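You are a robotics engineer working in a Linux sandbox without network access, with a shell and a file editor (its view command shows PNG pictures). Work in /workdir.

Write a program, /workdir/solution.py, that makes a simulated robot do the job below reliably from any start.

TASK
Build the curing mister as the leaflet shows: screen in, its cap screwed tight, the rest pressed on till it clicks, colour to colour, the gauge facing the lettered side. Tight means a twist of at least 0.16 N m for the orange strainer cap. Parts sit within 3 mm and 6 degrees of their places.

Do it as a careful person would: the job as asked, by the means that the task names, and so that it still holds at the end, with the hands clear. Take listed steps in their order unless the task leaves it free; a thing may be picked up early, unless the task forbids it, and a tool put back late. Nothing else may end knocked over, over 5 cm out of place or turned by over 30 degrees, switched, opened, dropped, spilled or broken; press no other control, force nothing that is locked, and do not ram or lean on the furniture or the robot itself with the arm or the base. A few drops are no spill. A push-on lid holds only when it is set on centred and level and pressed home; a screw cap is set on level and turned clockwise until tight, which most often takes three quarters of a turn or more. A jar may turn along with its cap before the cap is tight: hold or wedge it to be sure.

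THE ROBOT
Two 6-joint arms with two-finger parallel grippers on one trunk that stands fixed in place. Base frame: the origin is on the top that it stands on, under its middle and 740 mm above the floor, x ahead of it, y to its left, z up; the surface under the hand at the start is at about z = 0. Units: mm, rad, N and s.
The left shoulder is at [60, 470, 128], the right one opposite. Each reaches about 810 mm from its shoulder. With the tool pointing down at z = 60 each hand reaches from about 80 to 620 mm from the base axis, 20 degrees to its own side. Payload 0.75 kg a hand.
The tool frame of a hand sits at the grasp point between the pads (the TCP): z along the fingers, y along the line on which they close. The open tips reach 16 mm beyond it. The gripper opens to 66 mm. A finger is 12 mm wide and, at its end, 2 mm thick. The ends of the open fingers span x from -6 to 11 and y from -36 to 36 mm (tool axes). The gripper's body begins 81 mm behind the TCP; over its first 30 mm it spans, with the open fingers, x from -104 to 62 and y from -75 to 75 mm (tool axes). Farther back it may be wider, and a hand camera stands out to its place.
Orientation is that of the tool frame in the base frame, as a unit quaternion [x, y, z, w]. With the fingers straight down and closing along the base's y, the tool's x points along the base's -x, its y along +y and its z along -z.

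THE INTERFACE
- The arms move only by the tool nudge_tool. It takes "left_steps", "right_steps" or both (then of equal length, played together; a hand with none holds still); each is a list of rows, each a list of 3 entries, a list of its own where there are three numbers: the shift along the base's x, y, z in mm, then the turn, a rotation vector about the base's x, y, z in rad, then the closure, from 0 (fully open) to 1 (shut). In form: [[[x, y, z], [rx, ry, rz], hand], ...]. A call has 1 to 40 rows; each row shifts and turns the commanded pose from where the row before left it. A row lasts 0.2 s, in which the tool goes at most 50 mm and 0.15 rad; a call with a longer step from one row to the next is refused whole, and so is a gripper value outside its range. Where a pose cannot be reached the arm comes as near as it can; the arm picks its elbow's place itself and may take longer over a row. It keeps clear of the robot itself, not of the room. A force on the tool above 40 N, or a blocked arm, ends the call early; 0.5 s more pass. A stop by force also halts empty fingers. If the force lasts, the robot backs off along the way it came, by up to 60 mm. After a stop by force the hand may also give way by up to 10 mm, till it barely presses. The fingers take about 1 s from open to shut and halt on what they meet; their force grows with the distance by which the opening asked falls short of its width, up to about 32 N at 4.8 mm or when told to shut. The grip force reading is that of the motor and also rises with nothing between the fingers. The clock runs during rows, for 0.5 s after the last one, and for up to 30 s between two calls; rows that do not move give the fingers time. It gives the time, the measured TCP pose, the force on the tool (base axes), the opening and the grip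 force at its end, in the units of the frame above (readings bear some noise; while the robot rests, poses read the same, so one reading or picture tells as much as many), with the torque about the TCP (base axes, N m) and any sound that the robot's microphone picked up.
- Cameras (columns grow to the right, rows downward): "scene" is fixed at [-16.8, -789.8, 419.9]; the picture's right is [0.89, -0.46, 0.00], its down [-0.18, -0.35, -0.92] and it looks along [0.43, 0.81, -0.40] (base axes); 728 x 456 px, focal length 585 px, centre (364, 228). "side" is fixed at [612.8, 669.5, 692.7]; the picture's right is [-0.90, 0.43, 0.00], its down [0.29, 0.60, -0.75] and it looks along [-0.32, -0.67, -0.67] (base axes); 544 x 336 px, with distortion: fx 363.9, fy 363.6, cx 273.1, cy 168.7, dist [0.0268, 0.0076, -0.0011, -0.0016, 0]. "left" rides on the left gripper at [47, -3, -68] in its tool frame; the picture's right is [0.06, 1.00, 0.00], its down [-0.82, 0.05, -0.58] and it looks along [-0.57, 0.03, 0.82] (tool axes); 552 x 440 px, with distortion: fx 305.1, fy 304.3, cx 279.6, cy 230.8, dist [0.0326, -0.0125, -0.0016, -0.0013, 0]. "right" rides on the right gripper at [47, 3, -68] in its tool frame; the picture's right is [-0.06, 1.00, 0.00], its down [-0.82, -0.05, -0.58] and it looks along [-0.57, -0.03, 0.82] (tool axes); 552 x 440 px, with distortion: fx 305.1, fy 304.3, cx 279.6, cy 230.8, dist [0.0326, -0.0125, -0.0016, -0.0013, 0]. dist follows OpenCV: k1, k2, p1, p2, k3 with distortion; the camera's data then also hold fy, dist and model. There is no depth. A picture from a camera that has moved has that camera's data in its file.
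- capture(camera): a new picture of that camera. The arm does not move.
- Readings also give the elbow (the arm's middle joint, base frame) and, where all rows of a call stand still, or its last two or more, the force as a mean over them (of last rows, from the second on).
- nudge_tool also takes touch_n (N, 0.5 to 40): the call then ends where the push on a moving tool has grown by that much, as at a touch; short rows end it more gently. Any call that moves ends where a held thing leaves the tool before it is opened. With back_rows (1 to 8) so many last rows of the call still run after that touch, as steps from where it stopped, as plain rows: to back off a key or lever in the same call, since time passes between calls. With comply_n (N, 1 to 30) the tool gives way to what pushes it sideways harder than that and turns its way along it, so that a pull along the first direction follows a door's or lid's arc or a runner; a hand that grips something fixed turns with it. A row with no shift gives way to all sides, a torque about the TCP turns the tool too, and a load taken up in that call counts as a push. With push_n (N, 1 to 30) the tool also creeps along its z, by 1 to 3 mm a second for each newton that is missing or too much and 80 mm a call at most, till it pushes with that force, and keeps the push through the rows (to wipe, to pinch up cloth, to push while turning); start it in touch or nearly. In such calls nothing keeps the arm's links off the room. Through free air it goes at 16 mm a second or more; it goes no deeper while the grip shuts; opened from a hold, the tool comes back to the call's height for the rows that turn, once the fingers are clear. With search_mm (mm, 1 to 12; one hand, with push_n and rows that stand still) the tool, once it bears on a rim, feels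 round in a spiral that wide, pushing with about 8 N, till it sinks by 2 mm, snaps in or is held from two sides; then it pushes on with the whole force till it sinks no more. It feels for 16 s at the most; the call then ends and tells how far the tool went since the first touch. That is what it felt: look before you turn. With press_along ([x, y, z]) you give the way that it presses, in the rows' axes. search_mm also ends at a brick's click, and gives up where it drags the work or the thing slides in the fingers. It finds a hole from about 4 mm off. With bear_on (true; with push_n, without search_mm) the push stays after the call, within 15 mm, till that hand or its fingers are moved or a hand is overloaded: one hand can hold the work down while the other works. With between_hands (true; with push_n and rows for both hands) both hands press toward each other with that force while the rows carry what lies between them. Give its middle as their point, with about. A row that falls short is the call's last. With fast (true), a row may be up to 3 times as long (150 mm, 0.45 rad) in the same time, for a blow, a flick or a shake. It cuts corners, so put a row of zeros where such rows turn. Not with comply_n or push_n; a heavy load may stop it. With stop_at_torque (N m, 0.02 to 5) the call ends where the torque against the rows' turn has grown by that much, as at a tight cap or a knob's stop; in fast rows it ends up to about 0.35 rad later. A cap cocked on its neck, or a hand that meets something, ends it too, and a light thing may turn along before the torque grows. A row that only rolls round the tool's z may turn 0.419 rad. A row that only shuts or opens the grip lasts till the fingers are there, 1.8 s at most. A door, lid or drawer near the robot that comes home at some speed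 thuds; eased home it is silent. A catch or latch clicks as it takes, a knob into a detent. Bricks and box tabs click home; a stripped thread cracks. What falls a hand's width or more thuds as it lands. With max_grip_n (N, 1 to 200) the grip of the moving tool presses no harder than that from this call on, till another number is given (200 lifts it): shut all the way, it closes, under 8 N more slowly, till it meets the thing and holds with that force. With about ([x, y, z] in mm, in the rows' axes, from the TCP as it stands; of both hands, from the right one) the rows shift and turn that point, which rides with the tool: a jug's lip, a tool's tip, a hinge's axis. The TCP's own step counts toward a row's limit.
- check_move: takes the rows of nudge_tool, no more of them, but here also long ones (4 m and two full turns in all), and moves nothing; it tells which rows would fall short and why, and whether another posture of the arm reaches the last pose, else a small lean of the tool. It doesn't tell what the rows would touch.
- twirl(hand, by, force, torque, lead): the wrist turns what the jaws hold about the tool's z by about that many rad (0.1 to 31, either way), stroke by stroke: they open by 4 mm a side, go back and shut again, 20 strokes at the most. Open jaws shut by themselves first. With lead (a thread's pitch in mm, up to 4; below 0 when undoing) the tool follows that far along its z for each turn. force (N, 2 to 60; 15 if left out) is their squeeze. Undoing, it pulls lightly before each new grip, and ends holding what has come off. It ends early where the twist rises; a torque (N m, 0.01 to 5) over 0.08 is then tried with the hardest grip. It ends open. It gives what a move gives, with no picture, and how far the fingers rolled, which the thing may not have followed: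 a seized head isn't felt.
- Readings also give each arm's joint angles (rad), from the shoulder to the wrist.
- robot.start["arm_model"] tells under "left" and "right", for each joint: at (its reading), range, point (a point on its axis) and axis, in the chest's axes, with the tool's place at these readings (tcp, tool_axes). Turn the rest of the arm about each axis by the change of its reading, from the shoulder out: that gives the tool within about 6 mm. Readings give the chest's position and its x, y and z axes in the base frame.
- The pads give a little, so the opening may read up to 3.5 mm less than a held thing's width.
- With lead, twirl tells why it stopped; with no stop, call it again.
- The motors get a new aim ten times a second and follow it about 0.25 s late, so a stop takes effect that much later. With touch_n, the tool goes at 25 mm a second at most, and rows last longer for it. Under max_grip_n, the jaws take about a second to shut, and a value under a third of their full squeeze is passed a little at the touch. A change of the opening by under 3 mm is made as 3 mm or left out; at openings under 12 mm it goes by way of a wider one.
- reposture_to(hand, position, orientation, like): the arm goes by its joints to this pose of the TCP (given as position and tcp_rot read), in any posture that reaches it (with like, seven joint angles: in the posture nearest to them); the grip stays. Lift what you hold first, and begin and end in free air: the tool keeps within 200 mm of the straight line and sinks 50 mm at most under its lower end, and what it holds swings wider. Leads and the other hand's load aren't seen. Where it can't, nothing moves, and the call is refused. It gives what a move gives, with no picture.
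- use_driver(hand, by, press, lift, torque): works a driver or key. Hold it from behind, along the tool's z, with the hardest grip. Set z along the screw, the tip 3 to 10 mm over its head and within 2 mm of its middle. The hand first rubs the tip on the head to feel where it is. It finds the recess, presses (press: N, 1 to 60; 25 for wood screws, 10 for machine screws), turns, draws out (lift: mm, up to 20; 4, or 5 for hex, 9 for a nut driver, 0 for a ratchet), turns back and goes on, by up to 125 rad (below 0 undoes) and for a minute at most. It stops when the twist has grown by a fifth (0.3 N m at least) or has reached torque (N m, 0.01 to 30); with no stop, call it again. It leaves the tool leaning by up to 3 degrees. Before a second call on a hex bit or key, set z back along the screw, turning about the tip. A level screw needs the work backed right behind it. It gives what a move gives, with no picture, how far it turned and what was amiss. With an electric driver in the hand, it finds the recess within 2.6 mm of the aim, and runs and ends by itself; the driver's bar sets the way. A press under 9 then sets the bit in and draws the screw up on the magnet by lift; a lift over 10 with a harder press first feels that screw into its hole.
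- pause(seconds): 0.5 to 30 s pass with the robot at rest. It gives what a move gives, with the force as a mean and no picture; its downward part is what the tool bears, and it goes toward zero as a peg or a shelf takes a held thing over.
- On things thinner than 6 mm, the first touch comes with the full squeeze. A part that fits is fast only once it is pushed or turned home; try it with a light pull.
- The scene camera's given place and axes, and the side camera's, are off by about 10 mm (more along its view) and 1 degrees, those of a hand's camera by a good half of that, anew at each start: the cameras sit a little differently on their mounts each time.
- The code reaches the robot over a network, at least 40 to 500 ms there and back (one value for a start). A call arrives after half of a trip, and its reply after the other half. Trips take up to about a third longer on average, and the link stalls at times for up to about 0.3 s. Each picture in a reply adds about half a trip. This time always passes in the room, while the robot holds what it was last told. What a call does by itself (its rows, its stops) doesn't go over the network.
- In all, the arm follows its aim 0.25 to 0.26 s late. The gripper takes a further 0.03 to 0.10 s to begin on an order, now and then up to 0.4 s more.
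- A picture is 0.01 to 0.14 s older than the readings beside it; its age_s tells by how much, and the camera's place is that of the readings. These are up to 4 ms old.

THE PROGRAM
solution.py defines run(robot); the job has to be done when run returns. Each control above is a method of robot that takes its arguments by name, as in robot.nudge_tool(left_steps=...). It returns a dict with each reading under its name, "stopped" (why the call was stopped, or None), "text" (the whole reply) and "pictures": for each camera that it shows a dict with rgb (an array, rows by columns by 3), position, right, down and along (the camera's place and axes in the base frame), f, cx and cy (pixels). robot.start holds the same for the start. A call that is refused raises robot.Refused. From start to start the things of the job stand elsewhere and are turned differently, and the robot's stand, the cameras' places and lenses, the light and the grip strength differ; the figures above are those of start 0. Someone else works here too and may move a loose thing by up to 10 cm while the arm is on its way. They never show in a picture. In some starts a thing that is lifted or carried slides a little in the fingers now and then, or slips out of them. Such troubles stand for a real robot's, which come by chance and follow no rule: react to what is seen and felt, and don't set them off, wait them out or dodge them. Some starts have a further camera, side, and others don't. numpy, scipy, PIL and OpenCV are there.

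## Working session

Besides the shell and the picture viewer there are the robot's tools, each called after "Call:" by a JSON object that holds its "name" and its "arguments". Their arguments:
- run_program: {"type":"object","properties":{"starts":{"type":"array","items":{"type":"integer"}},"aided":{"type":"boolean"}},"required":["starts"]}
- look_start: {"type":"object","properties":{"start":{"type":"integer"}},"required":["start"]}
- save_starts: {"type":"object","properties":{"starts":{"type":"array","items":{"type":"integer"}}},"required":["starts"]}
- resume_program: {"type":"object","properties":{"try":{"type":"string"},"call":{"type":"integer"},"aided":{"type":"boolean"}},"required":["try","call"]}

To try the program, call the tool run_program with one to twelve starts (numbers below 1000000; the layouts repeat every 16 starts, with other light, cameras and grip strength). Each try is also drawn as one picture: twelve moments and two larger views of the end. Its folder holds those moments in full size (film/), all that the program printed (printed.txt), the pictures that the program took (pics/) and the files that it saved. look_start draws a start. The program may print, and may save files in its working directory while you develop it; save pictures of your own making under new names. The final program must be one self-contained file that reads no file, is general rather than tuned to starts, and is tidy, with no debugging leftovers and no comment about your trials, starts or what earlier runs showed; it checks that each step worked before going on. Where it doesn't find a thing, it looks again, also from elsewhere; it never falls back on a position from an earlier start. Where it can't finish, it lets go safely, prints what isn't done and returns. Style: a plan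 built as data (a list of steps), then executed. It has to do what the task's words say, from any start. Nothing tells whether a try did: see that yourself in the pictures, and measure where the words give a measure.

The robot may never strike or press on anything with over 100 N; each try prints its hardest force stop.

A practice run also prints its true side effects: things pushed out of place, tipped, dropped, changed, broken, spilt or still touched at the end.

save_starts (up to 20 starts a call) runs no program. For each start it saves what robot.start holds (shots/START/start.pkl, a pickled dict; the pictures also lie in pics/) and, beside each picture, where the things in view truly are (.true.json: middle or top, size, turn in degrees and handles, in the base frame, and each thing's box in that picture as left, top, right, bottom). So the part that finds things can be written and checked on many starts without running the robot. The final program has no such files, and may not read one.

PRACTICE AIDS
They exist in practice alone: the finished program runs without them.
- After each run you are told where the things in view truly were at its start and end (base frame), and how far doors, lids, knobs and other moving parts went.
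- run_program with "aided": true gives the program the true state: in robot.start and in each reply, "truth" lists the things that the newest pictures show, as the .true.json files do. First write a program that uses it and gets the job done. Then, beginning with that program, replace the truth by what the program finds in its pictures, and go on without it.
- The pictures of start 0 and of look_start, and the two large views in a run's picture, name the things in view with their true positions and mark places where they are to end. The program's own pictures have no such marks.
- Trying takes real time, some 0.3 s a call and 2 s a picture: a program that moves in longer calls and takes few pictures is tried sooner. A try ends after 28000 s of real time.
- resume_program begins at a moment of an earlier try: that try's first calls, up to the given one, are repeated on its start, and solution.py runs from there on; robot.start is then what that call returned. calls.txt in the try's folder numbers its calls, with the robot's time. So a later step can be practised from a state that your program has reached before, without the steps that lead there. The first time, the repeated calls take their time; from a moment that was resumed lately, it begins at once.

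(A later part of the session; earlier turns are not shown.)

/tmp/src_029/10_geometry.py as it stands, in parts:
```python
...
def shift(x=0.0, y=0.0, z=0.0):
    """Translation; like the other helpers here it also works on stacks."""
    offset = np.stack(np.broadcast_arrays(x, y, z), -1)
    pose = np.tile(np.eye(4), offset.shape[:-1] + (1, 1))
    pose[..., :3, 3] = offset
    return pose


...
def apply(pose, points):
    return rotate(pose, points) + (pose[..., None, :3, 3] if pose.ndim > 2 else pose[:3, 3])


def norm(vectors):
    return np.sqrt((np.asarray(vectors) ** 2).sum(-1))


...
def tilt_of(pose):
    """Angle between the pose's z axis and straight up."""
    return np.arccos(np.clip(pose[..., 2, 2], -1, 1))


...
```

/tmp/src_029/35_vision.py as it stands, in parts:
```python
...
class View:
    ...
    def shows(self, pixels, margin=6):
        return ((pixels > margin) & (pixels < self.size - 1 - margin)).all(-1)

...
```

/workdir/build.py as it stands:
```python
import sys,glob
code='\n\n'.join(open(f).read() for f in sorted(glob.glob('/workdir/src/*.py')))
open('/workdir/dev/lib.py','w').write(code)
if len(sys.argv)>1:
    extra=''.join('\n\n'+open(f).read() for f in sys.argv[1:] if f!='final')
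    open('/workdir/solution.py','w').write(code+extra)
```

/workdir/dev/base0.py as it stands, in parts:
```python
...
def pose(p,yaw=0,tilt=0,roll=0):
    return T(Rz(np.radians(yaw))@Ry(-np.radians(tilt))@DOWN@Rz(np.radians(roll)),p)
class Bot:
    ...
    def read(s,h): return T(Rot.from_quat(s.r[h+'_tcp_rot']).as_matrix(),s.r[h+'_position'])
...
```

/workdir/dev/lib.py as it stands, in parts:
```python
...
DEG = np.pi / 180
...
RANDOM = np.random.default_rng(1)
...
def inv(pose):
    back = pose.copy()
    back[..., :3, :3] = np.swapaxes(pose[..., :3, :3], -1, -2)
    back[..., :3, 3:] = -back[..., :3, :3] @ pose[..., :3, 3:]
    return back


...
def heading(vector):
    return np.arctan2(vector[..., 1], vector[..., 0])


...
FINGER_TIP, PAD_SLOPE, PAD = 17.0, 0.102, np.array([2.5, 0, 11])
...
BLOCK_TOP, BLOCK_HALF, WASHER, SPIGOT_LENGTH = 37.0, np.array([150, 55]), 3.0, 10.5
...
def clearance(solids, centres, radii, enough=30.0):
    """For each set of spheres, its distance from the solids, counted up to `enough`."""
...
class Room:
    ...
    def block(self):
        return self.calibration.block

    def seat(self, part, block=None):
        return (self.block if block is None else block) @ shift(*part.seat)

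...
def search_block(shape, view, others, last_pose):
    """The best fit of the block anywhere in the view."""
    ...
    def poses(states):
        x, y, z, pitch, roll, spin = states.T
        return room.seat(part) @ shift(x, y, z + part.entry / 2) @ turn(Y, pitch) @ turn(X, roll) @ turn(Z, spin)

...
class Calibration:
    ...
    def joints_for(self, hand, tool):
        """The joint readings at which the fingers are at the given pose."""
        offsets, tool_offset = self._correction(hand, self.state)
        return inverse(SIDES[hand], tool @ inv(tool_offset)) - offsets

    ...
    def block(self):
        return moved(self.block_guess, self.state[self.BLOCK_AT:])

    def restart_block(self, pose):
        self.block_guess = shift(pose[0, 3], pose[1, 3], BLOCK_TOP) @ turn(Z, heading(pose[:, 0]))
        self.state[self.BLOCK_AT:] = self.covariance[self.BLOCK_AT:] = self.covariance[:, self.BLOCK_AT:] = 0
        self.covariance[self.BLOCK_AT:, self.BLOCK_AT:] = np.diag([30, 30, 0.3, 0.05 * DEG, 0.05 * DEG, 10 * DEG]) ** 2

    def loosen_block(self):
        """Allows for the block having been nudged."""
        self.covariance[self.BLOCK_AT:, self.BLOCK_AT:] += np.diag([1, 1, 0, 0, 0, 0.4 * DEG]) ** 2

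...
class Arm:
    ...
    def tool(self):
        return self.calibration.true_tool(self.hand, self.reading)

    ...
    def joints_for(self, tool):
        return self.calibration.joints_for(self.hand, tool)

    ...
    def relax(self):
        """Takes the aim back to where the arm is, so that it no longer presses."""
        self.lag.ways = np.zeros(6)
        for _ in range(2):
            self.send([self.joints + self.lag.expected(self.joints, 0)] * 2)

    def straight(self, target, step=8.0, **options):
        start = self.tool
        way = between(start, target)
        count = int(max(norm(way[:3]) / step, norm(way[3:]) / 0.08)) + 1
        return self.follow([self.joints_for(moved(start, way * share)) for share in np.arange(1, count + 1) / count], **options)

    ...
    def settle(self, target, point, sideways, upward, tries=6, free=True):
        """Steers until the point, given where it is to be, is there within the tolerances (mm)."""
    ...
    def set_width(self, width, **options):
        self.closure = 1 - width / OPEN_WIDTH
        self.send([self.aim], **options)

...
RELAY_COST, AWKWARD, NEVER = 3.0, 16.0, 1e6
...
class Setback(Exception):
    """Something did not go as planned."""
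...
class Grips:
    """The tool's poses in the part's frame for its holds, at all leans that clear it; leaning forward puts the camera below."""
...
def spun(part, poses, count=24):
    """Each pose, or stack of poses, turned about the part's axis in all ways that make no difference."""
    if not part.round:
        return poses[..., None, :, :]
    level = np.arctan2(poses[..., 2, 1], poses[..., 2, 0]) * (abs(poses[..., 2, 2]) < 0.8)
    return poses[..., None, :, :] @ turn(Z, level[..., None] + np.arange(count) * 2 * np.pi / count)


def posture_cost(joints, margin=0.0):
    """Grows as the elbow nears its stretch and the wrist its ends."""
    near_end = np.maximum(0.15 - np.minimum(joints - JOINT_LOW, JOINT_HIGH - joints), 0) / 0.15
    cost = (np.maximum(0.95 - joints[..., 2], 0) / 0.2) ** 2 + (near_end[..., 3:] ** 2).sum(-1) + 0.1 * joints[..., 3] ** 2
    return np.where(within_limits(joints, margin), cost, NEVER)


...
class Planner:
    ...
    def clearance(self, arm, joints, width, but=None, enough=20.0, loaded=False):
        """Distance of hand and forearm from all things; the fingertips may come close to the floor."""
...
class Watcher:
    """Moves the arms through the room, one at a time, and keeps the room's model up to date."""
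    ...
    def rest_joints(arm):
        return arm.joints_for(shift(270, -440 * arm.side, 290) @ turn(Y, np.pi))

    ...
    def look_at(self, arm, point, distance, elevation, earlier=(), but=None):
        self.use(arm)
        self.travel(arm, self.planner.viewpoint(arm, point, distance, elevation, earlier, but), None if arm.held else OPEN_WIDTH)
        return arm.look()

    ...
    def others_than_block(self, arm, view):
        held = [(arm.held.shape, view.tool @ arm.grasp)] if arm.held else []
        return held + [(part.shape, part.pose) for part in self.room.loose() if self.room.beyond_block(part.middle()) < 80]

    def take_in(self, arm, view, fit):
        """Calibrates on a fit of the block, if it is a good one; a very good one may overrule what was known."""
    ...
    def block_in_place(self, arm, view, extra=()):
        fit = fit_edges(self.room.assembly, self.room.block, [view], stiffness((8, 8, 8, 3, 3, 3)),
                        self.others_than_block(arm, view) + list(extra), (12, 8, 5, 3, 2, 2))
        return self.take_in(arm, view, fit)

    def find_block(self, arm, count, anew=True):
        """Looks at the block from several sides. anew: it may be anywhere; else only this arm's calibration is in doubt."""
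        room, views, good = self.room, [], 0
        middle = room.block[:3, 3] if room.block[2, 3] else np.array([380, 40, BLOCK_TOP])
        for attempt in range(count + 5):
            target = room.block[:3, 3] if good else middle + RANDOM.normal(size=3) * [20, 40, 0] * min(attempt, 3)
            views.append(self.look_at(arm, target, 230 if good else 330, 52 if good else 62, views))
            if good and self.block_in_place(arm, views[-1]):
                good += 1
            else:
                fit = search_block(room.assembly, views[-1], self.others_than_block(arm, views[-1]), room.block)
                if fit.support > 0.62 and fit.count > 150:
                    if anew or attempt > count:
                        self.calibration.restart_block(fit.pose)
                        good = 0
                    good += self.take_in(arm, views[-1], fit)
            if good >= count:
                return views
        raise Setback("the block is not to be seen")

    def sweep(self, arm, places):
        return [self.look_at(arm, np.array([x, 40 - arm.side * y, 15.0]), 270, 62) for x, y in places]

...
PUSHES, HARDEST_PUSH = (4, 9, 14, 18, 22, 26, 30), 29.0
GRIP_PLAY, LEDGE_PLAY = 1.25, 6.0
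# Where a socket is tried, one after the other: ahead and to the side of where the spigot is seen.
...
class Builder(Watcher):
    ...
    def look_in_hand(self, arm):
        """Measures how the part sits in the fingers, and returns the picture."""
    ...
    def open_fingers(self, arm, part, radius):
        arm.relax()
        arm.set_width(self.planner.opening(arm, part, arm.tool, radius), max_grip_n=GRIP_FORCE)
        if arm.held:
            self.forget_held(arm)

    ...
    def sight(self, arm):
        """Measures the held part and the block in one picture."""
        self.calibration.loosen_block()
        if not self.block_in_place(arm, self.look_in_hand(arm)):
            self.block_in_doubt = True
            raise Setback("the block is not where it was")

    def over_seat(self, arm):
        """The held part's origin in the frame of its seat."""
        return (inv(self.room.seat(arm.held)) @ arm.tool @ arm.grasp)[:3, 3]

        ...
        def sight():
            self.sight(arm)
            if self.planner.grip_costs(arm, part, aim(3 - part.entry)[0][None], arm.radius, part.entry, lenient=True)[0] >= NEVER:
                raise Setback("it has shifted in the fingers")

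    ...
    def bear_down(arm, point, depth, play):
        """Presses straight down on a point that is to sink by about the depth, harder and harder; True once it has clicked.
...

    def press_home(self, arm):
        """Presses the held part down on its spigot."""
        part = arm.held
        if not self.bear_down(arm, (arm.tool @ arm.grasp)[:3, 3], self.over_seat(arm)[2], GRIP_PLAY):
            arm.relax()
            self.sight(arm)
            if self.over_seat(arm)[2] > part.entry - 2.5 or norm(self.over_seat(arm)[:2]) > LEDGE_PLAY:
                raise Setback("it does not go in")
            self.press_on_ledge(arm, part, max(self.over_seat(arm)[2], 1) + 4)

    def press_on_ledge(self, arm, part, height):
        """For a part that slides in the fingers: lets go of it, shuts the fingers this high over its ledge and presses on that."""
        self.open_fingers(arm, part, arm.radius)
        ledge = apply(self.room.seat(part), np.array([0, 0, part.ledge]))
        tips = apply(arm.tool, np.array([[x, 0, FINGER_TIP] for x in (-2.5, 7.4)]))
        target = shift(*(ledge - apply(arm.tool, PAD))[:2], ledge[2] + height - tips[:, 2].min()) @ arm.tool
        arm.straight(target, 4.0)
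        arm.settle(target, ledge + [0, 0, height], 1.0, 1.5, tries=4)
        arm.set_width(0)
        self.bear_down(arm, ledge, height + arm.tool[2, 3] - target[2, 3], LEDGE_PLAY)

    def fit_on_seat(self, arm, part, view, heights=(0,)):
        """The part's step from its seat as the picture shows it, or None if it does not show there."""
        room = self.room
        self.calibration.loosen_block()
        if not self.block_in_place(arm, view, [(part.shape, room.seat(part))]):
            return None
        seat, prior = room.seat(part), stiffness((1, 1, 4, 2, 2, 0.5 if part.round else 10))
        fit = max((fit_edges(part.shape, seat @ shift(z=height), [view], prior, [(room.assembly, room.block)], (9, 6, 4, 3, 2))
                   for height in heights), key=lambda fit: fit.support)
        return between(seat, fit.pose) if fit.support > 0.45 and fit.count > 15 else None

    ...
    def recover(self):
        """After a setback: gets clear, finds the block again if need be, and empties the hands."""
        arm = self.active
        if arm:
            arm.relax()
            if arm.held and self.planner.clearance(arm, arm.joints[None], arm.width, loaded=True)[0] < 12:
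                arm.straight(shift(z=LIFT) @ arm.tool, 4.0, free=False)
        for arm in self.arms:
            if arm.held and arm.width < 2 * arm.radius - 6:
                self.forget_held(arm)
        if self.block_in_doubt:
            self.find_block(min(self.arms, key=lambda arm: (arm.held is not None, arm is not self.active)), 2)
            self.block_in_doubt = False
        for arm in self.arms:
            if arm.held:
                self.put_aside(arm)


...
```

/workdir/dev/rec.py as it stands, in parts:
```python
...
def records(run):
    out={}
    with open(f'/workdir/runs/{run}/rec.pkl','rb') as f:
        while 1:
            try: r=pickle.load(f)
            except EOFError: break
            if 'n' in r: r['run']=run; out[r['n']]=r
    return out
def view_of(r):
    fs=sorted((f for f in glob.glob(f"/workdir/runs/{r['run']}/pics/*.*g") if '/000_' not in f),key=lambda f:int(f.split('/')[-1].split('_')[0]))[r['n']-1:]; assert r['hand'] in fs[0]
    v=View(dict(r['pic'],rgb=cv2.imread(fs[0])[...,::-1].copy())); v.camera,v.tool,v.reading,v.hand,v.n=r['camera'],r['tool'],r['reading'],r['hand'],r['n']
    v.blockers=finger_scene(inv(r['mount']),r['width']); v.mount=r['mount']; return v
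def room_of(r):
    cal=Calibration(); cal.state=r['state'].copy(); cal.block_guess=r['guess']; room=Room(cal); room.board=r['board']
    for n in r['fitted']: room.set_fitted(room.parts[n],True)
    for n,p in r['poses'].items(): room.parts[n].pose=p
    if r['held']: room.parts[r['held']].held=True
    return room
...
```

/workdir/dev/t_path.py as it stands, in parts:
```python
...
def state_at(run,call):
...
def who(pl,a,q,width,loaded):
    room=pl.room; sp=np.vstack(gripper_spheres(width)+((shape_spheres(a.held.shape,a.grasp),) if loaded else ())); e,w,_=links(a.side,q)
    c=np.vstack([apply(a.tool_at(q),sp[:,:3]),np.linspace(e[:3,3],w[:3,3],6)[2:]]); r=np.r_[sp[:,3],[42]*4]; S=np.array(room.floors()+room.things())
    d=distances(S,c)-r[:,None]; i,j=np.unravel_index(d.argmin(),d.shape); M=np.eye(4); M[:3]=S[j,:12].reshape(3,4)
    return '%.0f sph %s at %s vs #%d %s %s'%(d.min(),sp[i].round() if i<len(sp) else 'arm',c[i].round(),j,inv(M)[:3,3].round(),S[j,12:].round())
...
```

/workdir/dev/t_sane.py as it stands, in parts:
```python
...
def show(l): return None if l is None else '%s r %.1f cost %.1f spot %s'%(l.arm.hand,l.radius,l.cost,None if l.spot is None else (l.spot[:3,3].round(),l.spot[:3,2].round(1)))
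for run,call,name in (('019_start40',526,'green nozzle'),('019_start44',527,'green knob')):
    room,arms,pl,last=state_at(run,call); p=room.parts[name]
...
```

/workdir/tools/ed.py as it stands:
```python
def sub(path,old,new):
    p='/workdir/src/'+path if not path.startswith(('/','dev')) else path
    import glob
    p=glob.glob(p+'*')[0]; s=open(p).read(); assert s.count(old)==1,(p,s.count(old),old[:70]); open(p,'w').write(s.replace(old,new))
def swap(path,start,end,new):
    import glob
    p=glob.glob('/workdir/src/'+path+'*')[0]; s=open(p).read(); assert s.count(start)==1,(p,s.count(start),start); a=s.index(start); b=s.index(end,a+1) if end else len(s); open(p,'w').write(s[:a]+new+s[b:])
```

```bash
cd /workdir && cat src/40_search.py
```

```text
# ---------------------------------------------------------------- finding things in pictures

EDGE_DOUBT = 7.0  # This near to the board's edge, a part may rest on either level.


def resting_poses(part, states):
    """Poses from rows of: middle x, y, z, heading, tilt, roll."""
    x, y, z, yaw, tilt, roll = states.T
    return shift(x, y, z) @ turn(Z, yaw) @ turn(Y, tilt) @ turn(Z, roll) @ shift(z=-part.length / 2)


def level_poses(states):
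    return shift(*states.T[:3]) @ turn(Z, states[:, 3])


def colour_patches(view, cells, material, smallest, largest):
    """Pixel lists of the connected patches of a material's colour whose area (mm^2) is plausible."""
    evidence = EVIDENCE[cells, MATERIALS.index(material)]
    mask = cv2.morphologyEx((evidence > 0.3).astype(np.uint8), cv2.MORPH_OPEN, np.ones((3, 3), np.uint8))
    count, labels, stats, centres = cv2.connectedComponentsWithStats(mask)
    falls = -rotate(view.camera, view.rays(centres))[:, 2]
    areas = stats[:, cv2.CC_STAT_AREA] * ((view.camera[2, 3] - 25) / np.maximum(falls, 0.01) / view.focal[0]) ** 2
    return [np.argwhere(labels[top:top + height, left:left + width] == label)[:, ::-1] + [left, top]
            for label, (left, top, width, height, _) in enumerate(stats)
            if label and falls[label] > 0.3 and smallest < areas[label] < largest]


def lay_over(view, patch, shape, material, poses):
    """The x and y shifts that put the material, or a piece of it, roughly onto the patch."""
    points, _, _, materials = shape.skin
    pieces = shape.cones[shape.cones[:, 9] == MATERIALS.index(material)]
    centres = np.vstack([pieces[:, :3] + pieces[:, 3:6] * pieces[:, 6:7] / 2, points[materials == MATERIALS.index(material)].mean(0)])
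    points = apply(poses, RANDOM.choice(centres, len(poses))[:, None])[:, 0]
    share = RANDOM.random((len(poses), 1)) ** 2
    rays = rotate(view.camera, view.rays(share * RANDOM.choice(patch, len(poses)) + (1 - share) * patch.mean(0)))
    eye = view.camera[:3, 3]
    return (eye + rays * ((points[:, 2] - eye[2]) / rays[:, 2])[:, None] - points)[:, :2]


def climb(states, score, jitter, apart, keep, least=3, tries=30):
    """Random local search; returns the best few states that differ by more than `apart`."""
    for spread in (1.0, 0.6, 0.35, 0.2, 0.0):
        scores, best = np.concatenate([score(states[first:first + 400]) for first in range(0, len(states), 400)]), []
        while len(best) < keep and np.isfinite(scores).any():
            best.append(states[scores.argmax()])
            steps = states - best[-1]
            steps[:, 3:] = wrap(steps[:, 3:])
            scores[(abs(steps) < apart).all(1)] = -np.inf
        states = np.repeat(best, tries, axis=0)
        states = np.vstack([best, states + RANDOM.normal(size=states.shape) * jitter * spread])
        keep = max(least, keep - 1)
    return np.array(best)


def search_block(shape, view, others, last_pose):
    """The best fit of the block anywhere in the view."""
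    seeds, guesses = [], [last_pose]
    for patch in sorted(colour_patches(view, view.cells, "block", 1500, 1e5), key=len)[-3:]:
        states = np.c_[np.zeros((300, 2)), np.full(300, BLOCK_TOP), RANDOM.uniform(-np.pi, np.pi, 300)]
        states[:, :2] = lay_over(view, patch, shape, "block", level_poses(states))
        seeds.append(states)
    if seeds:
        best = climb(np.vstack(seeds), lambda states: agreement(shape, level_poses(states), view)[1],
                     [14, 14, 0, 0.12], [25, 25, 1, 0.4], keep=7)
        guesses += [pose @ turn(Z, angle) for pose in level_poses(best) for angle in (0, np.pi)]
    return max((fit_edges(shape, guess, [view], stiffness((15, 15, 15, 4, 4, 4)), others, (12, 8, 5, 3, 2, 2))
                for guess in guesses), key=lambda fit: fit.support ** 2 * np.sqrt(fit.count))


def search_board(views, block, assembly):
    """The fit of the board that lies under the block, with its pegs on the far side."""
    def wood_within(states):
        return np.array([wood @ (abs(apply(inv(pose), points)[:, :2]) < BOARD_HALF).all(1) for pose in level_poses(states)])

    points = block[:3, 3] * [1, 1, 0] + RANDOM.uniform([-350, -650, BOARD_TOP], [350, 650, BOARD_TOP], (15000, 3))
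    cells = [view.cells_at(view.pixels(apply(inv(view.camera), points)), without(view, [(assembly, block)], 3)) for view in views]
    wood = EVIDENCE[cells, MATERIALS.index("wood")].sum(0).clip(-1, 1)
    states = np.r_[block[:2, 3], BOARD_TOP, 0] + RANDOM.uniform(-1, 1, (150, 4)) * [120, 200, 0, 0.1]
    for spread in (1.0, 0.3):
        states = climb(states, wood_within, spread * np.array([25, 40, 0, 0.05]), [5, 5, 1, 0.02], keep=3, least=1)
    return fit_edges(BOARD, level_poses(states)[0], views, stiffness((20, 20, 0.01, 0.001, 0.001, 3)), [(assembly, block)], (12, 8, 5))


def without(view, scene, grow, cells=None):
    """The view's colour cells, less those that the scene explains."""
    mask = view.silhouette([(shape, inv(view.camera) @ pose) for shape, pose in scene], grow)
    return np.where(mask, UNSEEN, view.cells if cells is None else cells)


def halo(part, poses, view, cells):
    """Evidence for the part's colour just outside of it, which speaks for a larger thing."""
    points, normals, areas, materials = (values[::2] for values in part.shape.skin)
    poses = inv(view.camera) @ poses
    points, normals = apply(poses, points + 3.5 * normals), rotate(poses, normals)
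    sideways = abs((points * normals).sum(-1)) < 0.3 * norm(points)
    evidence = EVIDENCE[view.cells_at(view.pixels(points), cells), materials]
    return (2 * areas * sideways * np.maximum(evidence, 0)).sum(-1)


def search_part(room, part, views, masked, allowed, effort):
    """For each way of resting, the poses that match the colours best; `allowed` vets the middle's place."""
    def score(states):
        poses, total = resting_poses(part, states), np.zeros(len(states))
        for view, cells in zip(views, masked):
            shown = view.shows(view.pixels(apply(inv(view.camera), states[:, :3])), -20)
            if shown.any():
                total[shown] += agreement(part.shape, poses[shown], view, cells)[1] - halo(part, poses[shown], view, cells)
        gaps = np.clip(0, room.gap(part, poses, EDGE_DOUBT), room.gap(part, poses, -EDGE_DOUBT))
        return np.where(allowed(states[:, :3]), total - 0.1 * abs(total) * (gaps / 4) ** 2, -1e9)

    def seeds(tilt, count):
        found, slope = [np.zeros((0, 6))], np.arctan(BOARD_TOP / part.length) * (tilt == part.lying)
        for view, colour, patch in patches:
            states = np.c_[np.zeros((count, 2)), np.full(count, 20.0), RANDOM.uniform(-np.pi, np.pi, count),
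                           tilt + slope * RANDOM.choice([-1, 0, 0, 0, 1], count), RANDOM.choice([-90, 90], count) * DEG]
            margins = RANDOM.choice([-1, 1], (count, 1)) * EDGE_DOUBT
            for _ in range(2):
                states[:, :2] += lay_over(view, patch, part.shape, colour, resting_poses(part, states))
                states[:, 2] -= room.gap(part, resting_poses(part, states), margins) * RANDOM.choice([1, 1, 1, 0.5], count)
            found.append(states[allowed(states[:, :3])])
        return np.vstack(found)

    def nearly_allowed(view, patch):
        ray, eye = rotate(view.camera, view.rays(patch.mean(0))), view.camera[:3, 3]
        return allowed(eye + ray * (20 - eye[2]) / ray[2] + RANDOM.normal(size=(30, 3)) * [part.length / 3, part.length / 3, 0]).any()

    patches = [(view, colour, patch) for view, cells in zip(views, masked) for colour in part.colours
               for patch in colour_patches(view, cells, colour, 40, 6000) if nearly_allowed(view, patch)]
    spin = 0 if part.round else 0.3
    stances = [(part.lying, 60, [4, 4, 2.5, 0.3, 0.1, 0], 6, 3), (0, 8 if part.round else 24, [4, 4, 2, spin, 0, 0], 3, 2)]
    stances += [(np.pi, 8, [4, 4, 2, 0, 0, 0], 2, 1)] * part.stands_on_head
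    guesses = []
    for tilt, count, jitter, keep, least in stances:
        states, keep, least = seeds(tilt, count * effort), keep * effort, least * effort
        if tilt == 0 and len(states) and part.round:
            on_pegs = np.c_[apply(room.board, np.c_[PEGS, [part.length / 2] * len(PEGS)]), np.zeros((len(PEGS), 3))]
            states = np.vstack([states, on_pegs])
        if len(states):
            best = climb(states, score, jitter, [9, 9, 30, 0.9 if jitter[3] else 9, 0.7, 9 if part.round else 1], keep, least, 24)
            guesses += list(zip(score(best), resting_poses(part, best)))
    top = max([value for value, _ in guesses], default=0)
    return [pose for value, pose in guesses if value > min(0.4 * top, top - 300)]


def search_seat(room, part, views, masked):
    """The poses that match the colours best for a part that is stuck on its seat, too high or askew."""
    def poses(states):
        x, y, z, pitch, roll, spin = states.T
        return room.seat(part) @ shift(x, y, z + part.entry / 2) @ turn(Y, pitch) @ turn(X, roll) @ turn(Z, spin)

    def score(states):
        total = sum(agreement(part.shape, poses(states), *pair)[1] - halo(part, poses(states), *pair) for pair in zip(views, masked))
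        return total - 1e9 * (norm(states[:, :3] / [7, 7, 0.7 * part.entry]) > 1)

    spread = np.array([2, 2, part.entry / 3, 0.25, 0.25, 0 if part.round else 1])
    states = RANDOM.normal(size=(400, 6)) * spread
    upright = np.outer(np.linspace(-0.5, 0.5, 7), [0, 0, part.entry, 0, 0, 0])
    return [*poses(climb(states, score, spread / 3, [3, 3, 4, 0.15, 0.15, 0.3], keep=4, least=2)),
            poses(upright)[score(upright).argmax()]]


def turned_over(part, pose):
    return pose @ shift(z=part.length) @ turn(Y, np.pi)


def socket_shows(part, pose, views):
    """Positive where the end at the part's origin shows the sharp rim of a bore, negative where it is plainly closed."""
    angles = np.linspace(0, 2 * np.pi, 24, endpoint=False)
    circles = (part.bore + np.linspace(-1.5, 1.5, 13))[:, None, None] * np.c_[np.cos(angles), np.sin(angles), np.zeros(24)]
    total = 0.0
    for view in views:
        seen = inv(view.camera) @ pose
        facing, pixels = unit(seen[:3, 3]) @ seen[:3, 2], view.pixels(apply(seen, circles))
        shown, greys = (view.cells_at(pixels) != UNSEEN).all(0), np.log(view.sample(pixels).mean(2) + 8)
        if facing > 0.3 and shown.sum() >= 12:
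            total += (facing - 0.2) * min(np.percentile(abs(greys[6:] - greys[:-6]).max(0)[shown], 30) - 0.15, 0.2)
    return total


def dial_shows(part, pose, views):
    """Positive where the part's front shows the dark hub and needle of a dial, negative where it is plain."""
    x, z = np.mgrid[-9:10, -9:10]
    patch, total = DIAL_MIDDLE + np.dstack([x, 0 * x, z]), 0.0
    for view in views:
        seen = inv(view.camera) @ pose
        facing, pixels = unit(apply(seen, DIAL_MIDDLE)) @ seen[:3, 1], view.pixels(apply(seen, patch))
        if facing > 0.3 and (view.cells_at(pixels) != UNSEEN).all():
            marks = cv2.morphologyEx(np.log(view.sample(pixels)[..., 1] + 15), cv2.MORPH_BLACKHAT, np.ones((7, 7)))
            total += (facing - 0.2) * min(marks[3:-3, 3:-3].max() - 0.3, 0.25)
    return total


def look_alike(part, pose):
    """The pose with the same outline, and the bore or the dial on the other side."""
    return turned_over(part, pose) if part.round else pose @ turn(Z, np.pi)


def right_way_round(part, pose, views):
    """Positive where the bore or the dial shows the pose to be right, negative where it speaks for the look-alike."""
    if part.round and not part.bore:
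        return 0.0
    shows = socket_shows if part.round else dial_shows
    return shows(part, pose, views) - shows(part, look_alike(part, pose), views)


def resting_prior(part, pose):
    """How firmly a fit is tied to the pose in which the part rests."""
    if abs(pose[2, 2]) > 0.75:
        sway = 0.5 if abs(pose[2, 2]) > 0.998 else 4
        return stiffness((5, 5, 2, sway, sway, 0.5 if part.round else 30))
    return stiffness((5, 5, 2, 0.5, 4, 20), turn(Z, heading(pose[:, 2])))


def judge(room, part, guess, views, masked, reaches=(8, 5, 3, 2)):
    """How well the guess fits, from 0 to 1, once it is refined in the views that show it best; and its new pose."""
    seen = np.array([agreement(part.shape, guess, *pair) for pair in zip(views, masked)])
    worth = seen[:, 0] / norm(np.array([view.camera[:3, 3] for view in views]) - guess[:3, 3]) ** 2
    chosen = [index for index in np.argsort(worth)[-3:] if worth[index] > 0.25 * worth.max()]
    fit = fit_edges(part.shape, guess, [views[index] for index in chosen], resting_prior(part, guess),
                    room.scene(guess[:3, 3], part), reaches, play=0.8 if len(chosen) > 1 else 0.01)
    area, colour = sum((np.array(agreement(part.shape, fit.pose, views[index], masked[index])) for index in chosen), np.zeros(2))
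    return fit.support * min(1, fit.count / 40) * (0.7 + 0.3 * colour / max(area, 1)), fit.pose


def locate(room, parts, views, allowed, on_block=False, effort=1, hints=()):
    """The merit and pose of those parts that are found in the views, at places that allowed(part, points) admits.

    hints: pairs of a part and a pose in which it has been seen.
    """
    def candidates(part, cells):
        guesses = search_part(room, part, views, cells, lambda points: allowed(part, points), effort)
        guesses += [pose for other, pose in hints if other is part]
        if on_block and allowed(part, part.middle(room.seat(part))[None])[0]:
            guesses += search_seat(room, part, views, cells)
        return [judge(room, part, guess, views, cells) for guess in guesses]

    def match(part):
        results = candidates(part, masked)
        if part.faint:
            results += candidates(part, [np.where(cells == UNSEEN, UNSEEN, view.fine_cells) for view, cells in zip(views, masked)])
        return max(results, key=lambda result: result[0], default=(0, None))

    known = [(Shape(room.assembly.cones) if on_block else room.assembly, room.block)]
    known += [(part.shape, part.pose) for part in room.loose() if part not in parts]
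    masked = [without(view, known, 4) for view in views]
    matches, found = {part: match(part) for part in parts}, {}
    while matches:
        part = max(matches, key=lambda part: matches[part][0] + 0.002 * part.length)
        merit, pose = matches.pop(part)
        if merit > 0.4:
            if right_way_round(part, pose, views) + 0.02 * pose[2, 2] * bool(part.bore) < 0:
                pose = look_alike(part, pose)
            found[part] = merit, pose
            masked = [without(view, [(part.shape, pose)], 4, cells) for view, cells in zip(views, masked)]
            for other, (_, place) in matches.items():
                if place is not None and distances(np.array(cylinders(part.shape, pose)), other.middle(place)[None]).min() < 12:
                    matches[other] = match(other)
    return found


def find_in_hand(part, grasp, view, others):
    """The fit of a held part, looked for around the pose in the tool frame that it should have."""
    def slid(states):
        x, _, z, pitch = states.T
        return view.tool @ shift(x + PAD[0], 0, z + PAD[2]) @ turn(Y, pitch) @ shift(*-PAD) @ grasp

    prior = stiffness((4, 0.6, 4, 1.5, 8, 1.5 if part.round else 3), view.tool)
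    near = max((fit_edges(part.shape, view.tool @ grasp, [view], prior, others, reaches) for reaches in ((14, 9, 5, 3, 2, 2), (4, 3, 2, 2))),
               key=lambda fit: fit.support * min(1, fit.count / 40))
    fits = [near]
    if near.support < 0.7:
        states = RANDOM.normal(size=(400, 4)) * [5, 0, 5, 0.3]
        states[:100, :3] = 0
        best = climb(states, lambda states: agreement(part.shape, slid(states), view)[1] - halo(part, slid(states), view, None),
                     [2, 0, 2, 0.1], [4, 1, 4, 0.15], keep=4)
        fits += [fit_edges(part.shape, guess, [view], prior, others, (9, 5, 3, 2, 2)) for guess in slid(best)]
    return max(fits, key=lambda fit: fit.support * min(1, fit.count / 40) + 0.15 * (fit is near))
```

```bash
cd /workdir/dev && cat > t_onblock.py <<'E'
from t_path import *
np.set_printoptions(linewidth=220,suppress=True,precision=2)
room,arms,pl,last=state_at('029_start93',681)
p=room.parts['green nozzle']; r=records('029_start93')[119]; p.pose=r['poses']['green nozzle']
print((inv(room.block)@p.pose).round(2), room.block[:3,3], heading(room.block[:,0])/DEG)
for a in arms: a.q=Watcher.rest_joints(a); a.held=None
g=Grips(p,True); poses=spun(p,p.pose[None])
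for a in arms:
  tools=(poses[0][None]@g.tools[:,None]).reshape(-1,4,4); rad=np.repeat(g.radii,24)
  ok=(tools[:,2,2]<-0.35)&(abs(tools[:,2,1])<0.25); q=a.joints_for(tools); ok&=posture_cost(q)<NEVER
  res=[]
  for t,qq,rr in zip(tools[ok],q[ok],rad[ok]):
    c=pl.clearance(a,qq[None],2*(rr+4),p,15.)[0]; res.append((c,rr,(inv(room.block)@t)[:3,2],qq))
  res.sort(key=lambda x:-x[0])
  for c,rr,z,qq in res[:5]:
    P=p.pose; p.pose=None; print(a.hand,round(c,1),rr,z,who(pl,a,qq,2*(rr+4),False)); p.pose=P
E
python3 t_onblock.py
```

```text
[[ 0.66  0.01  0.75 46.09]
 [ 0.75 -0.   -0.66 19.53]
 [-0.    1.   -0.01 10.05]
 [ 0.    0.    0.    1.  ]] [351.79   3.59  36.89] -26.361503902642486
left -1.4 14.0 [ 0.47  0.53 -0.71] -1 sph [  9. -31. -20.   9.] at [380.  10.  74.] vs #38 [378.  24.  81.] [ 0.  0. 23.  7.]
left -1.4 14.0 [ 0.47  0.54 -0.69] -1 sph [-7. 27. -9.  7.] at [398. -46.  53.] vs #32 [398. -54.  45.] [0. 0. 5. 4.]
left -1.5 14.0 [ 0.46  0.52 -0.72] -1 sph [  9. -31. -20.   9.] at [380.  10.  74.] vs #38 [378.  24.  81.] [ 0.  0. 23.  7.]
left -1.7 14.0 [ 0.44  0.5  -0.74] -2 sph [  9. -31. -20.   9.] at [381.  10.  75.] vs #38 [378.  24.  81.] [ 0.  0. 23.  7.]
left -1.7 14.0 [ 0.44  0.5  -0.74] -2 sph [  9. -31. -20.   9.] at [381.  10.  75.] vs #38 [378.  24.  81.] [ 0.  0. 23.  7.]
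right -1.4 14.0 [ 0.47  0.53 -0.71] -1 sph [  9. -31. -20.   9.] at [380.  10.  74.] vs #38 [378.  24.  81.] [ 0.  0. 23.  7.]
right -1.4 14.0 [ 0.47  0.54 -0.69] -1 sph [-7. 27. -9.  7.] at [398. -46.  53.] vs #32 [398. -54.  45.] [0. 0. 5. 4.]
right -1.5 14.0 [ 0.46  0.52 -0.72] -1 sph [  9. -31. -20.   9.] at [380.  10.  74.] vs #38 [378.  24.  81.] [ 0.  0. 23.  7.]
right -1.7 14.0 [ 0.44  0.5  -0.74] -2 sph [  9. -31. -20.   9.] at [381.  10.  75.] vs #38 [378.  24.  81.] [ 0.  0. 23.  7.]
right -1.7 14.0 [ 0.44  0.5  -0.74] -2 sph [  9. -31. -20.   9.] at [381.  10.  75.] vs #38 [378.  24.  81.] [ 0.  0. 23.  7.]
```

```bash
cd /workdir && python3 - <<'E'
exec(open('/workdir/tools/ed.py').read())
swap('80','    def press_home(self, arm):','    def fit_on_seat(self',
'''    def press_home(self, arm):
        """Presses the held part down on its spigot."""
        part = arm.held
        if not self.bear_down(arm, (arm.tool @ arm.grasp)[:3, 3], self.over_seat(arm)[2], GRIP_PLAY):
            arm.relax()
            self.sight(arm)
            if self.over_seat(arm)[2] > part.entry - 2.5 or norm(self.over_seat(arm)[:2]) > LEDGE_PLAY:
                raise Setback("it does not go in")
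            if tilt_of(arm.tool @ arm.grasp) > LEDGE_TILT:
                raise Setback("it has tilted in the fingers")
            self.press_on_ledge(arm, part, max(self.over_seat(arm)[2], 1) + 4)

    def press_on_ledge(self, arm, part, height):
        """For a part that slides in the fingers: lets go of it, closes the fingers this high over its ledge and presses on that.

        On a part's top they stay a little apart, so as not to slide off, and they rise again before they open.
        """
        self.open_fingers(arm, part, arm.radius)
        ledge, on_top = apply(self.room.seat(part), np.array([0, 0, part.ledge])), part.ledge == part.length
        tips = apply(arm.tool, np.array([[x, 0, FINGER_TIP] for x in (-2.5, 7.4)]))
        target = shift(*(ledge - apply(arm.tool, PAD))[:2], ledge[2] + height - tips[:, 2].min()) @ arm.tool
        arm.straight(target, 4.0)
        arm.settle(target, ledge + [0, 0, height], 1.0, 1.5, tries=4)
        arm.set_width(0.65 * arm.radius * on_top)
        self.bear_down(arm, ledge, height + arm.tool[2, 3] - target[2, 3] + on_top, LEDGE_PLAY)
        if on_top or arm.width < 3:
            arm.relax()
            arm.straight(shift(z=target[2, 3] + 3 - arm.tool[2, 3]) @ arm.tool, 4.0)

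''')
sub('80','GRIP_PLAY, LEDGE_PLAY = 1.25, 6.0','GRIP_PLAY, LEDGE_PLAY, LEDGE_TILT = 1.25, 6.0, 13.5 * DEG')
E
cat src/45_calibration.py; sed -n 1,60p src/10_geometry.py; cat tools/ed.py
```

```text
# ---------------------------------------------------------------- hand-eye calibration

class Calibration:
    """A Kalman filter over each arm's joint offsets and tool offset, and the block's pose."""

    ARM = {"left": 0, "right": 12}
    BLOCK_AT = 24
    ARM_SPREAD = np.r_[[1.5 * DEG] * 6, [1.5] * 3, [0.3 * DEG] * 3]

    def __init__(self):
        self.state = np.zeros(30)
        self.covariance = np.diag(np.r_[self.ARM_SPREAD, self.ARM_SPREAD, np.ones(6)] ** 2)
        self.block_guess = np.eye(4)

    def _correction(self, hand, state):
        values = state[self.ARM[hand]:][:12]
        return values[:6], moved(np.eye(4), values[6:])

    def true_tool(self, hand, reading, state=None):
        """Where the fingers are when the tool's pose reads as given."""
        offsets, tool_offset = self._correction(hand, self.state if state is None else state)
        joints = inverse(SIDES[hand], reading)
        return forward(SIDES[hand], joints + offsets) @ inv(forward(SIDES[hand], joints)) @ reading @ tool_offset

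    def tool_at(self, hand, joints):
        offsets, tool_offset = self._correction(hand, self.state)
        return forward(SIDES[hand], joints + offsets) @ tool_offset

    def joints_for(self, hand, tool):
        """The joint readings at which the fingers are at the given pose."""
        offsets, tool_offset = self._correction(hand, self.state)
        return inverse(SIDES[hand], tool @ inv(tool_offset)) - offsets

    @property
    def block(self):
        return moved(self.block_guess, self.state[self.BLOCK_AT:])

    def restart_block(self, pose):
        self.block_guess = shift(pose[0, 3], pose[1, 3], BLOCK_TOP) @ turn(Z, heading(pose[:, 0]))
        self.state[self.BLOCK_AT:] = self.covariance[self.BLOCK_AT:] = self.covariance[:, self.BLOCK_AT:] = 0
        self.covariance[self.BLOCK_AT:, self.BLOCK_AT:] = np.diag([30, 30, 0.3, 0.05 * DEG, 0.05 * DEG, 10 * DEG]) ** 2

    def loosen_block(self):
        """Allows for the block having been nudged."""
        self.covariance[self.BLOCK_AT:, self.BLOCK_AT:] += np.diag([1, 1, 0, 0, 0, 0.4 * DEG]) ** 2

    def loosen_all(self):
        self.covariance += np.diag(np.r_[self.ARM_SPREAD / 4, self.ARM_SPREAD / 4, 3, 3, 0, 0, 0, DEG]) ** 2

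    def observe(self, hand, reading, tool, fit):
        """Takes in a fit of the block made with the tool taken to be at `tool`; False if it is implausible."""
        in_tool = inv(tool) @ fit.pose

        def miss(state):
            return between(moved(self.block_guess, state[self.BLOCK_AT:]), self.true_tool(hand, reading, state) @ in_tool)

        lever = np.eye(6)
        lever[:3, 3:] = np.cross(np.eye(3), fit.pose[:3, 3] - tool[:3, 3]).T
        noise = (1.5 * np.linalg.inv(fit.information + 1e-6 * np.eye(6))
                 + lever @ np.linalg.inv(stiffness((0.4, 0.4, 0.4, 0.15, 0.15, 0.15))) @ lever.T)
        state = self.state
        for _ in range(3):
            now = miss(state)
            slopes = np.array([miss(state + step) - now for step in 1e-5 * np.eye(30)]).T / 1e-5
            surprise = slopes @ (state - self.state) - now
            weight = np.linalg.inv(slopes @ self.covariance @ slopes.T + noise)
            gain = self.covariance @ slopes.T @ weight
            state = self.state + gain @ surprise
        if surprise @ weight @ surprise > 60:
            return False
        self.state, self.covariance = state, self.covariance - gain @ slopes @ self.covariance
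        return True
"""Builds the curing mister with two arms, guided by the hand cameras.

Poses are 4x4 matrices (mm, base frame). A part's own frame has its origin in the mouth of its
socket and z along its axis, pointing up once it is fitted.
"""
from contextlib import contextmanager, suppress
from dataclasses import dataclass
from functools import cached_property

import cv2
import numpy as np
from scipy.sparse.csgraph import dijkstra
from scipy.spatial import ConvexHull
from scipy.spatial.transform import Rotation

DEG = np.pi / 180
X, Y, Z = 0, 1, 2
RANDOM = np.random.default_rng(1)


# ---------------------------------------------------------------- geometry

def shift(x=0.0, y=0.0, z=0.0):
    """Translation; like the other helpers here it also works on stacks."""
    offset = np.stack(np.broadcast_arrays(x, y, z), -1)
    pose = np.tile(np.eye(4), offset.shape[:-1] + (1, 1))
    pose[..., :3, 3] = offset
    return pose


def turn(axis, angle):
    pose = np.tile(np.eye(4), np.shape(angle) + (1, 1))
    i, j = (axis + 1) % 3, (axis + 2) % 3
    pose[..., i, i] = pose[..., j, j] = np.cos(angle)
    pose[..., j, i] = np.sin(angle)
    pose[..., i, j] = -np.sin(angle)
    return pose


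def frame(rotation, position):
    pose = np.eye(4)
    pose[:3, :3], pose[:3, 3] = rotation, position
    return pose


def inv(pose):
    back = pose.copy()
    back[..., :3, :3] = np.swapaxes(pose[..., :3, :3], -1, -2)
    back[..., :3, 3:] = -back[..., :3, :3] @ pose[..., :3, 3:]
    return back


def rotate(pose, vectors):
    return vectors @ np.swapaxes(pose[..., :3, :3], -1, -2)


def apply(pose, points):
    return rotate(pose, points) + (pose[..., None, :3, 3] if pose.ndim > 2 else pose[:3, 3])


def sub(path,old,new):
    p='/workdir/src/'+path if not path.startswith(('/','dev')) else path
    import glob
    p=glob.glob(p+'*')[0]; s=open(p).read(); assert s.count(old)==1,(p,s.count(old),old[:70]); open(p,'w').write(s.replace(old,new))
def swap(path,start,end,new):
    import glob
    p=glob.glob('/workdir/src/'+path+'*')[0]; s=open(p).read(); assert s.count(start)==1,(p,s.count(start),start); a=s.index(start); b=s.index(end,a+1) if end else len(s); open(p,'w').write(s[:a]+new+s[b:])
```

```bash
cd /workdir && grep -n "take_in> #[0-9]* False" runs/02[7-9]*/log.txt | cut -c6-150 | head -60
```

```text
027_start67/log.txt:109: 298   500   32     take_in> #46 False sup 0.15 n 184 moved [-1.4  3.8  2.8 -0.7]
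027_start67/log.txt:128: 330   548   34     take_in> #52 False sup 0.23 n 109 moved [-0.7 -0.8 -0.2 -0.6]
027_start67/log.txt:147: 362   598   36     take_in> #58 False sup 0.21 n 111 moved [-0.2 -0.7  0.4 -0.7]
029_start100/log.txt:79: 200   367   49     take_in> #41 False sup 0.57 n 79 moved [ 5.2 -4.4 12.5 -3.1]
029_start100/log.txt:104: 264   471   52     take_in> #48 False sup 0.52 n 79 moved [ 2.9 -1.5 11.1 -1.3]
029_start101/log.txt:353: 677  1173   81     take_in> #116 False sup 0.15 n 626 moved [-5.3  4.3 -0.3 -1.8]
029_start101/log.txt:355: 681  1181   81     take_in> #117 False sup 0.11 n 1014 moved [-7.2 -3.6 10.2  0.6]
029_start101/log.txt:357: 684  1184   81     take_in> #118 False sup 0.17 n 1040 moved [ 0.   2.3 -1.5 -2.6]
029_start92/log.txt:510: 907  1647   99    take_in> #156 False sup 0.59 n 348 moved [ 2.1 -0.1 -1.5  0.7]
029_start92/log.txt:546: 966  1755  105     take_in> #166 False sup 0.52 n 322 moved [ 2.   0.2 -0.6  1.6]
```

```bash
cd /workdir && python3 build.py && cd dev && cat > t_lost.py <<'E'
from t_path import *
np.set_printoptions(linewidth=220,suppress=True,precision=2)
for run,ns in (('029_start101',(116,117,118)),('029_start100',(41,48)),('029_start92',(156,166)),('027_start67',(46,52,58))):
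  R=records(run)
  for n in ns:
    r=R[n]; v=view_of(r); room=room_of(r); t=time.time()
    oth=[(room.parts[r['held']].shape,v.tool@r['grasp'])] if r['held'] else []
    f=search_block(room.assembly,v,oth,room.block); tb=r['truth'].get('mister block')
    print(run,n,'sup %.2f n %d'%(f.support,f.count),f.pose[:3,3].round(),round(heading(f.pose[:,0])/DEG),'model',room.block[:2,3].round(),round(heading(room.block[:,0])/DEG),'true',tb and (tb['centre'],tb['yaw']),'%.1fs'%(time.time()-t))
E
python3 t_lost.py
```

```text
029_start101 116 sup 0.75 n 692 [351.  65.  39.] 43 model [370.  53.] 50 true ([352.0, 67.0, 36.0], 43.0) 1.0s
029_start101 117 sup 0.36 n 254 [662. -67.  31.] 84 model [370.  53.] 50 true ([272.0, 0.0, 36.0], 55.0) 0.9s
029_start101 118 sup 0.85 n 784 [271.  -1.  39.] 54 model [370.  53.] 50 true ([272.0, 0.0, 36.0], 55.0) 1.3s
029_start100 41 sup 0.35 n 226 [371.  24.  30.] 89 model [374.  25.] 89 true ([372.0, 25.0, 36.0], 88.0) 0.4s
029_start100 48 sup 0.30 n 216 [371.  19.  39.] 86 model [369.  21.] 87 true ([368.0, 20.0, 36.0], 86.0) 0.4s
029_start92 156 sup 0.58 n 346 [436.  68.  36.] -98 model [434.  68.] -99 true ([434.0, 66.0, 36.0], -99.0) 1.2s
029_start92 166 sup 0.46 n 353 [437.  68.  36.] -98 model [435.  68.] -99 true ([433.0, 66.0, 36.0], -99.0) 1.2s
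027_start67 46 sup 0.11 n 332 [313.  84.  42.] -173 model [315.  81.] -171 true ([314.0, 87.0, 36.0], -170.0) 0.5s
027_start67 52 sup 0.24 n 360 [ 607. -127.   37.] -72 model [308.  88.] -170 true ([317.0, 82.0, 36.0], -172.0) 0.5s
027_start67 58 sup 0.27 n 368 [ 575. -127.   39.] -86 model [310.  83.] -172 true ([319.0, 77.0, 36.0], -174.0) 0.5s
```

```bash
cd /workdir && python3 - <<'E'
exec(open('/workdir/tools/ed.py').read())
swap('70','    def find_block(self, arm','    def sweep(self',
'''    def block_anywhere(self, arm, view):
        """The fit of the block wherever it is in the picture, or None."""
        fit = search_block(self.room.assembly, view, self.others_than_block(arm, view), self.room.block)
        return fit if fit.support > 0.62 and fit.count > 150 else None

    def check_block(self, arm, view, extra=()):
        """Whether the block shows about where it was; if not, it is in doubt and taken to be wherever else it shows."""
        self.calibration.loosen_block()
        if self.block_in_place(arm, view, extra):
            return True
        self.block_in_doubt = True
        if fit := self.block_anywhere(arm, view):
            self.calibration.restart_block(fit.pose)
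        return False

    def find_block(self, arm, count, anew=True):
        """Looks at the block from several sides. anew: it may be anywhere; else only this arm's calibration is in doubt."""
        room, views, good = self.room, [], 0
        middle = room.block[:3, 3] if room.block[2, 3] else np.array([380, 40, BLOCK_TOP])
        for attempt in range(count + 5):
            target = room.block[:3, 3] if good else middle + RANDOM.normal(size=3) * [20, 40, 0] * min(attempt, 3)
            views.append(self.look_at(arm, target, 230 if good else 330, 52 if good else 62, views))
            if good and self.block_in_place(arm, views[-1]):
                good += 1
            elif fit := self.block_anywhere(arm, views[-1]):
                if anew or attempt > count:
                    self.calibration.restart_block(fit.pose)
                    good = 0
                good += self.take_in(arm, views[-1], fit)
            if good >= count:
                self.block_in_doubt = False
                return views
        raise Setback("the block is not to be seen")

''')
sub('80','''        self.calibration.loosen_block()
        if not self.block_in_place(arm, self.look_in_hand(arm)):
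            self.block_in_doubt = True
            raise''','''        if not self.check_block(arm, self.look_in_hand(arm)):
            raise''')
sub('80','''        self.calibration.loosen_block()
        if not self.block_in_place(arm, view, [(part.shape, room.seat(part))]):''','''        if not self.check_block(arm, view, [(part.shape, room.seat(part))]):''')
sub('80','''                return True
            if len(views) == 3:''','''                return True
            if self.block_in_doubt:
                self.find_block(arm, 2)
                part.pose = self.room.seat(part)
            if len(views) == 3:''')
sub('80','''arm is not self.active)), 2)
            self.block_in_doubt = False
''','''arm is not self.active)), 2)
''')
E
grep -n "class Fit" -A8 src/35_vision.py; cat src/35_vision.py | sed -n 1,240p | grep -n "def \|class "
```

```text
163:class Fit:
164-    pose: np.ndarray
165-    information: np.ndarray
166-    support: float
167-    count: int
168-
169-
170-def fit_edges(shape, pose, views, prior, others=(), reaches=(5, 3, 2), anchor=None, play=0.01):
171-    """Refines a pose on the edges in the views.
4:def colour_cells(features):
9:def colour_tables():
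27:class View:
30:    def __init__(self, picture):
41:    def pixels(self, points):
45:    def rays(self, pixels):
48:    def shows(self, pixels, margin=6):
51:    def sample(self, pixels):
54:    def silhouette(self, scene, grow):
66:    def hidden(self):
70:    def colours(self, span):
80:    def colour_cast(self):
87:    def cells(self):
91:    def fine_cells(self):
97:    def cells_at(self, pixels, cells=None):
102:def agreement(shape, poses, view, cells=None):
112:def visible_edges(view, scene):
129:def find_edges(view, pixels, normals, inner, reach):
149:def edge_rows(view, points, normals, pivot):
156:def stiffness(spread, axes=np.eye(4)):
163:class Fit:
170:def fit_edges(shape, pose, views, prior, others=(), reaches=(5, 3, 2), anchor=None, play=0.01):
207:def finger_edges(view, tool, width):
214:def fit_mount(views, widths, mount):
```

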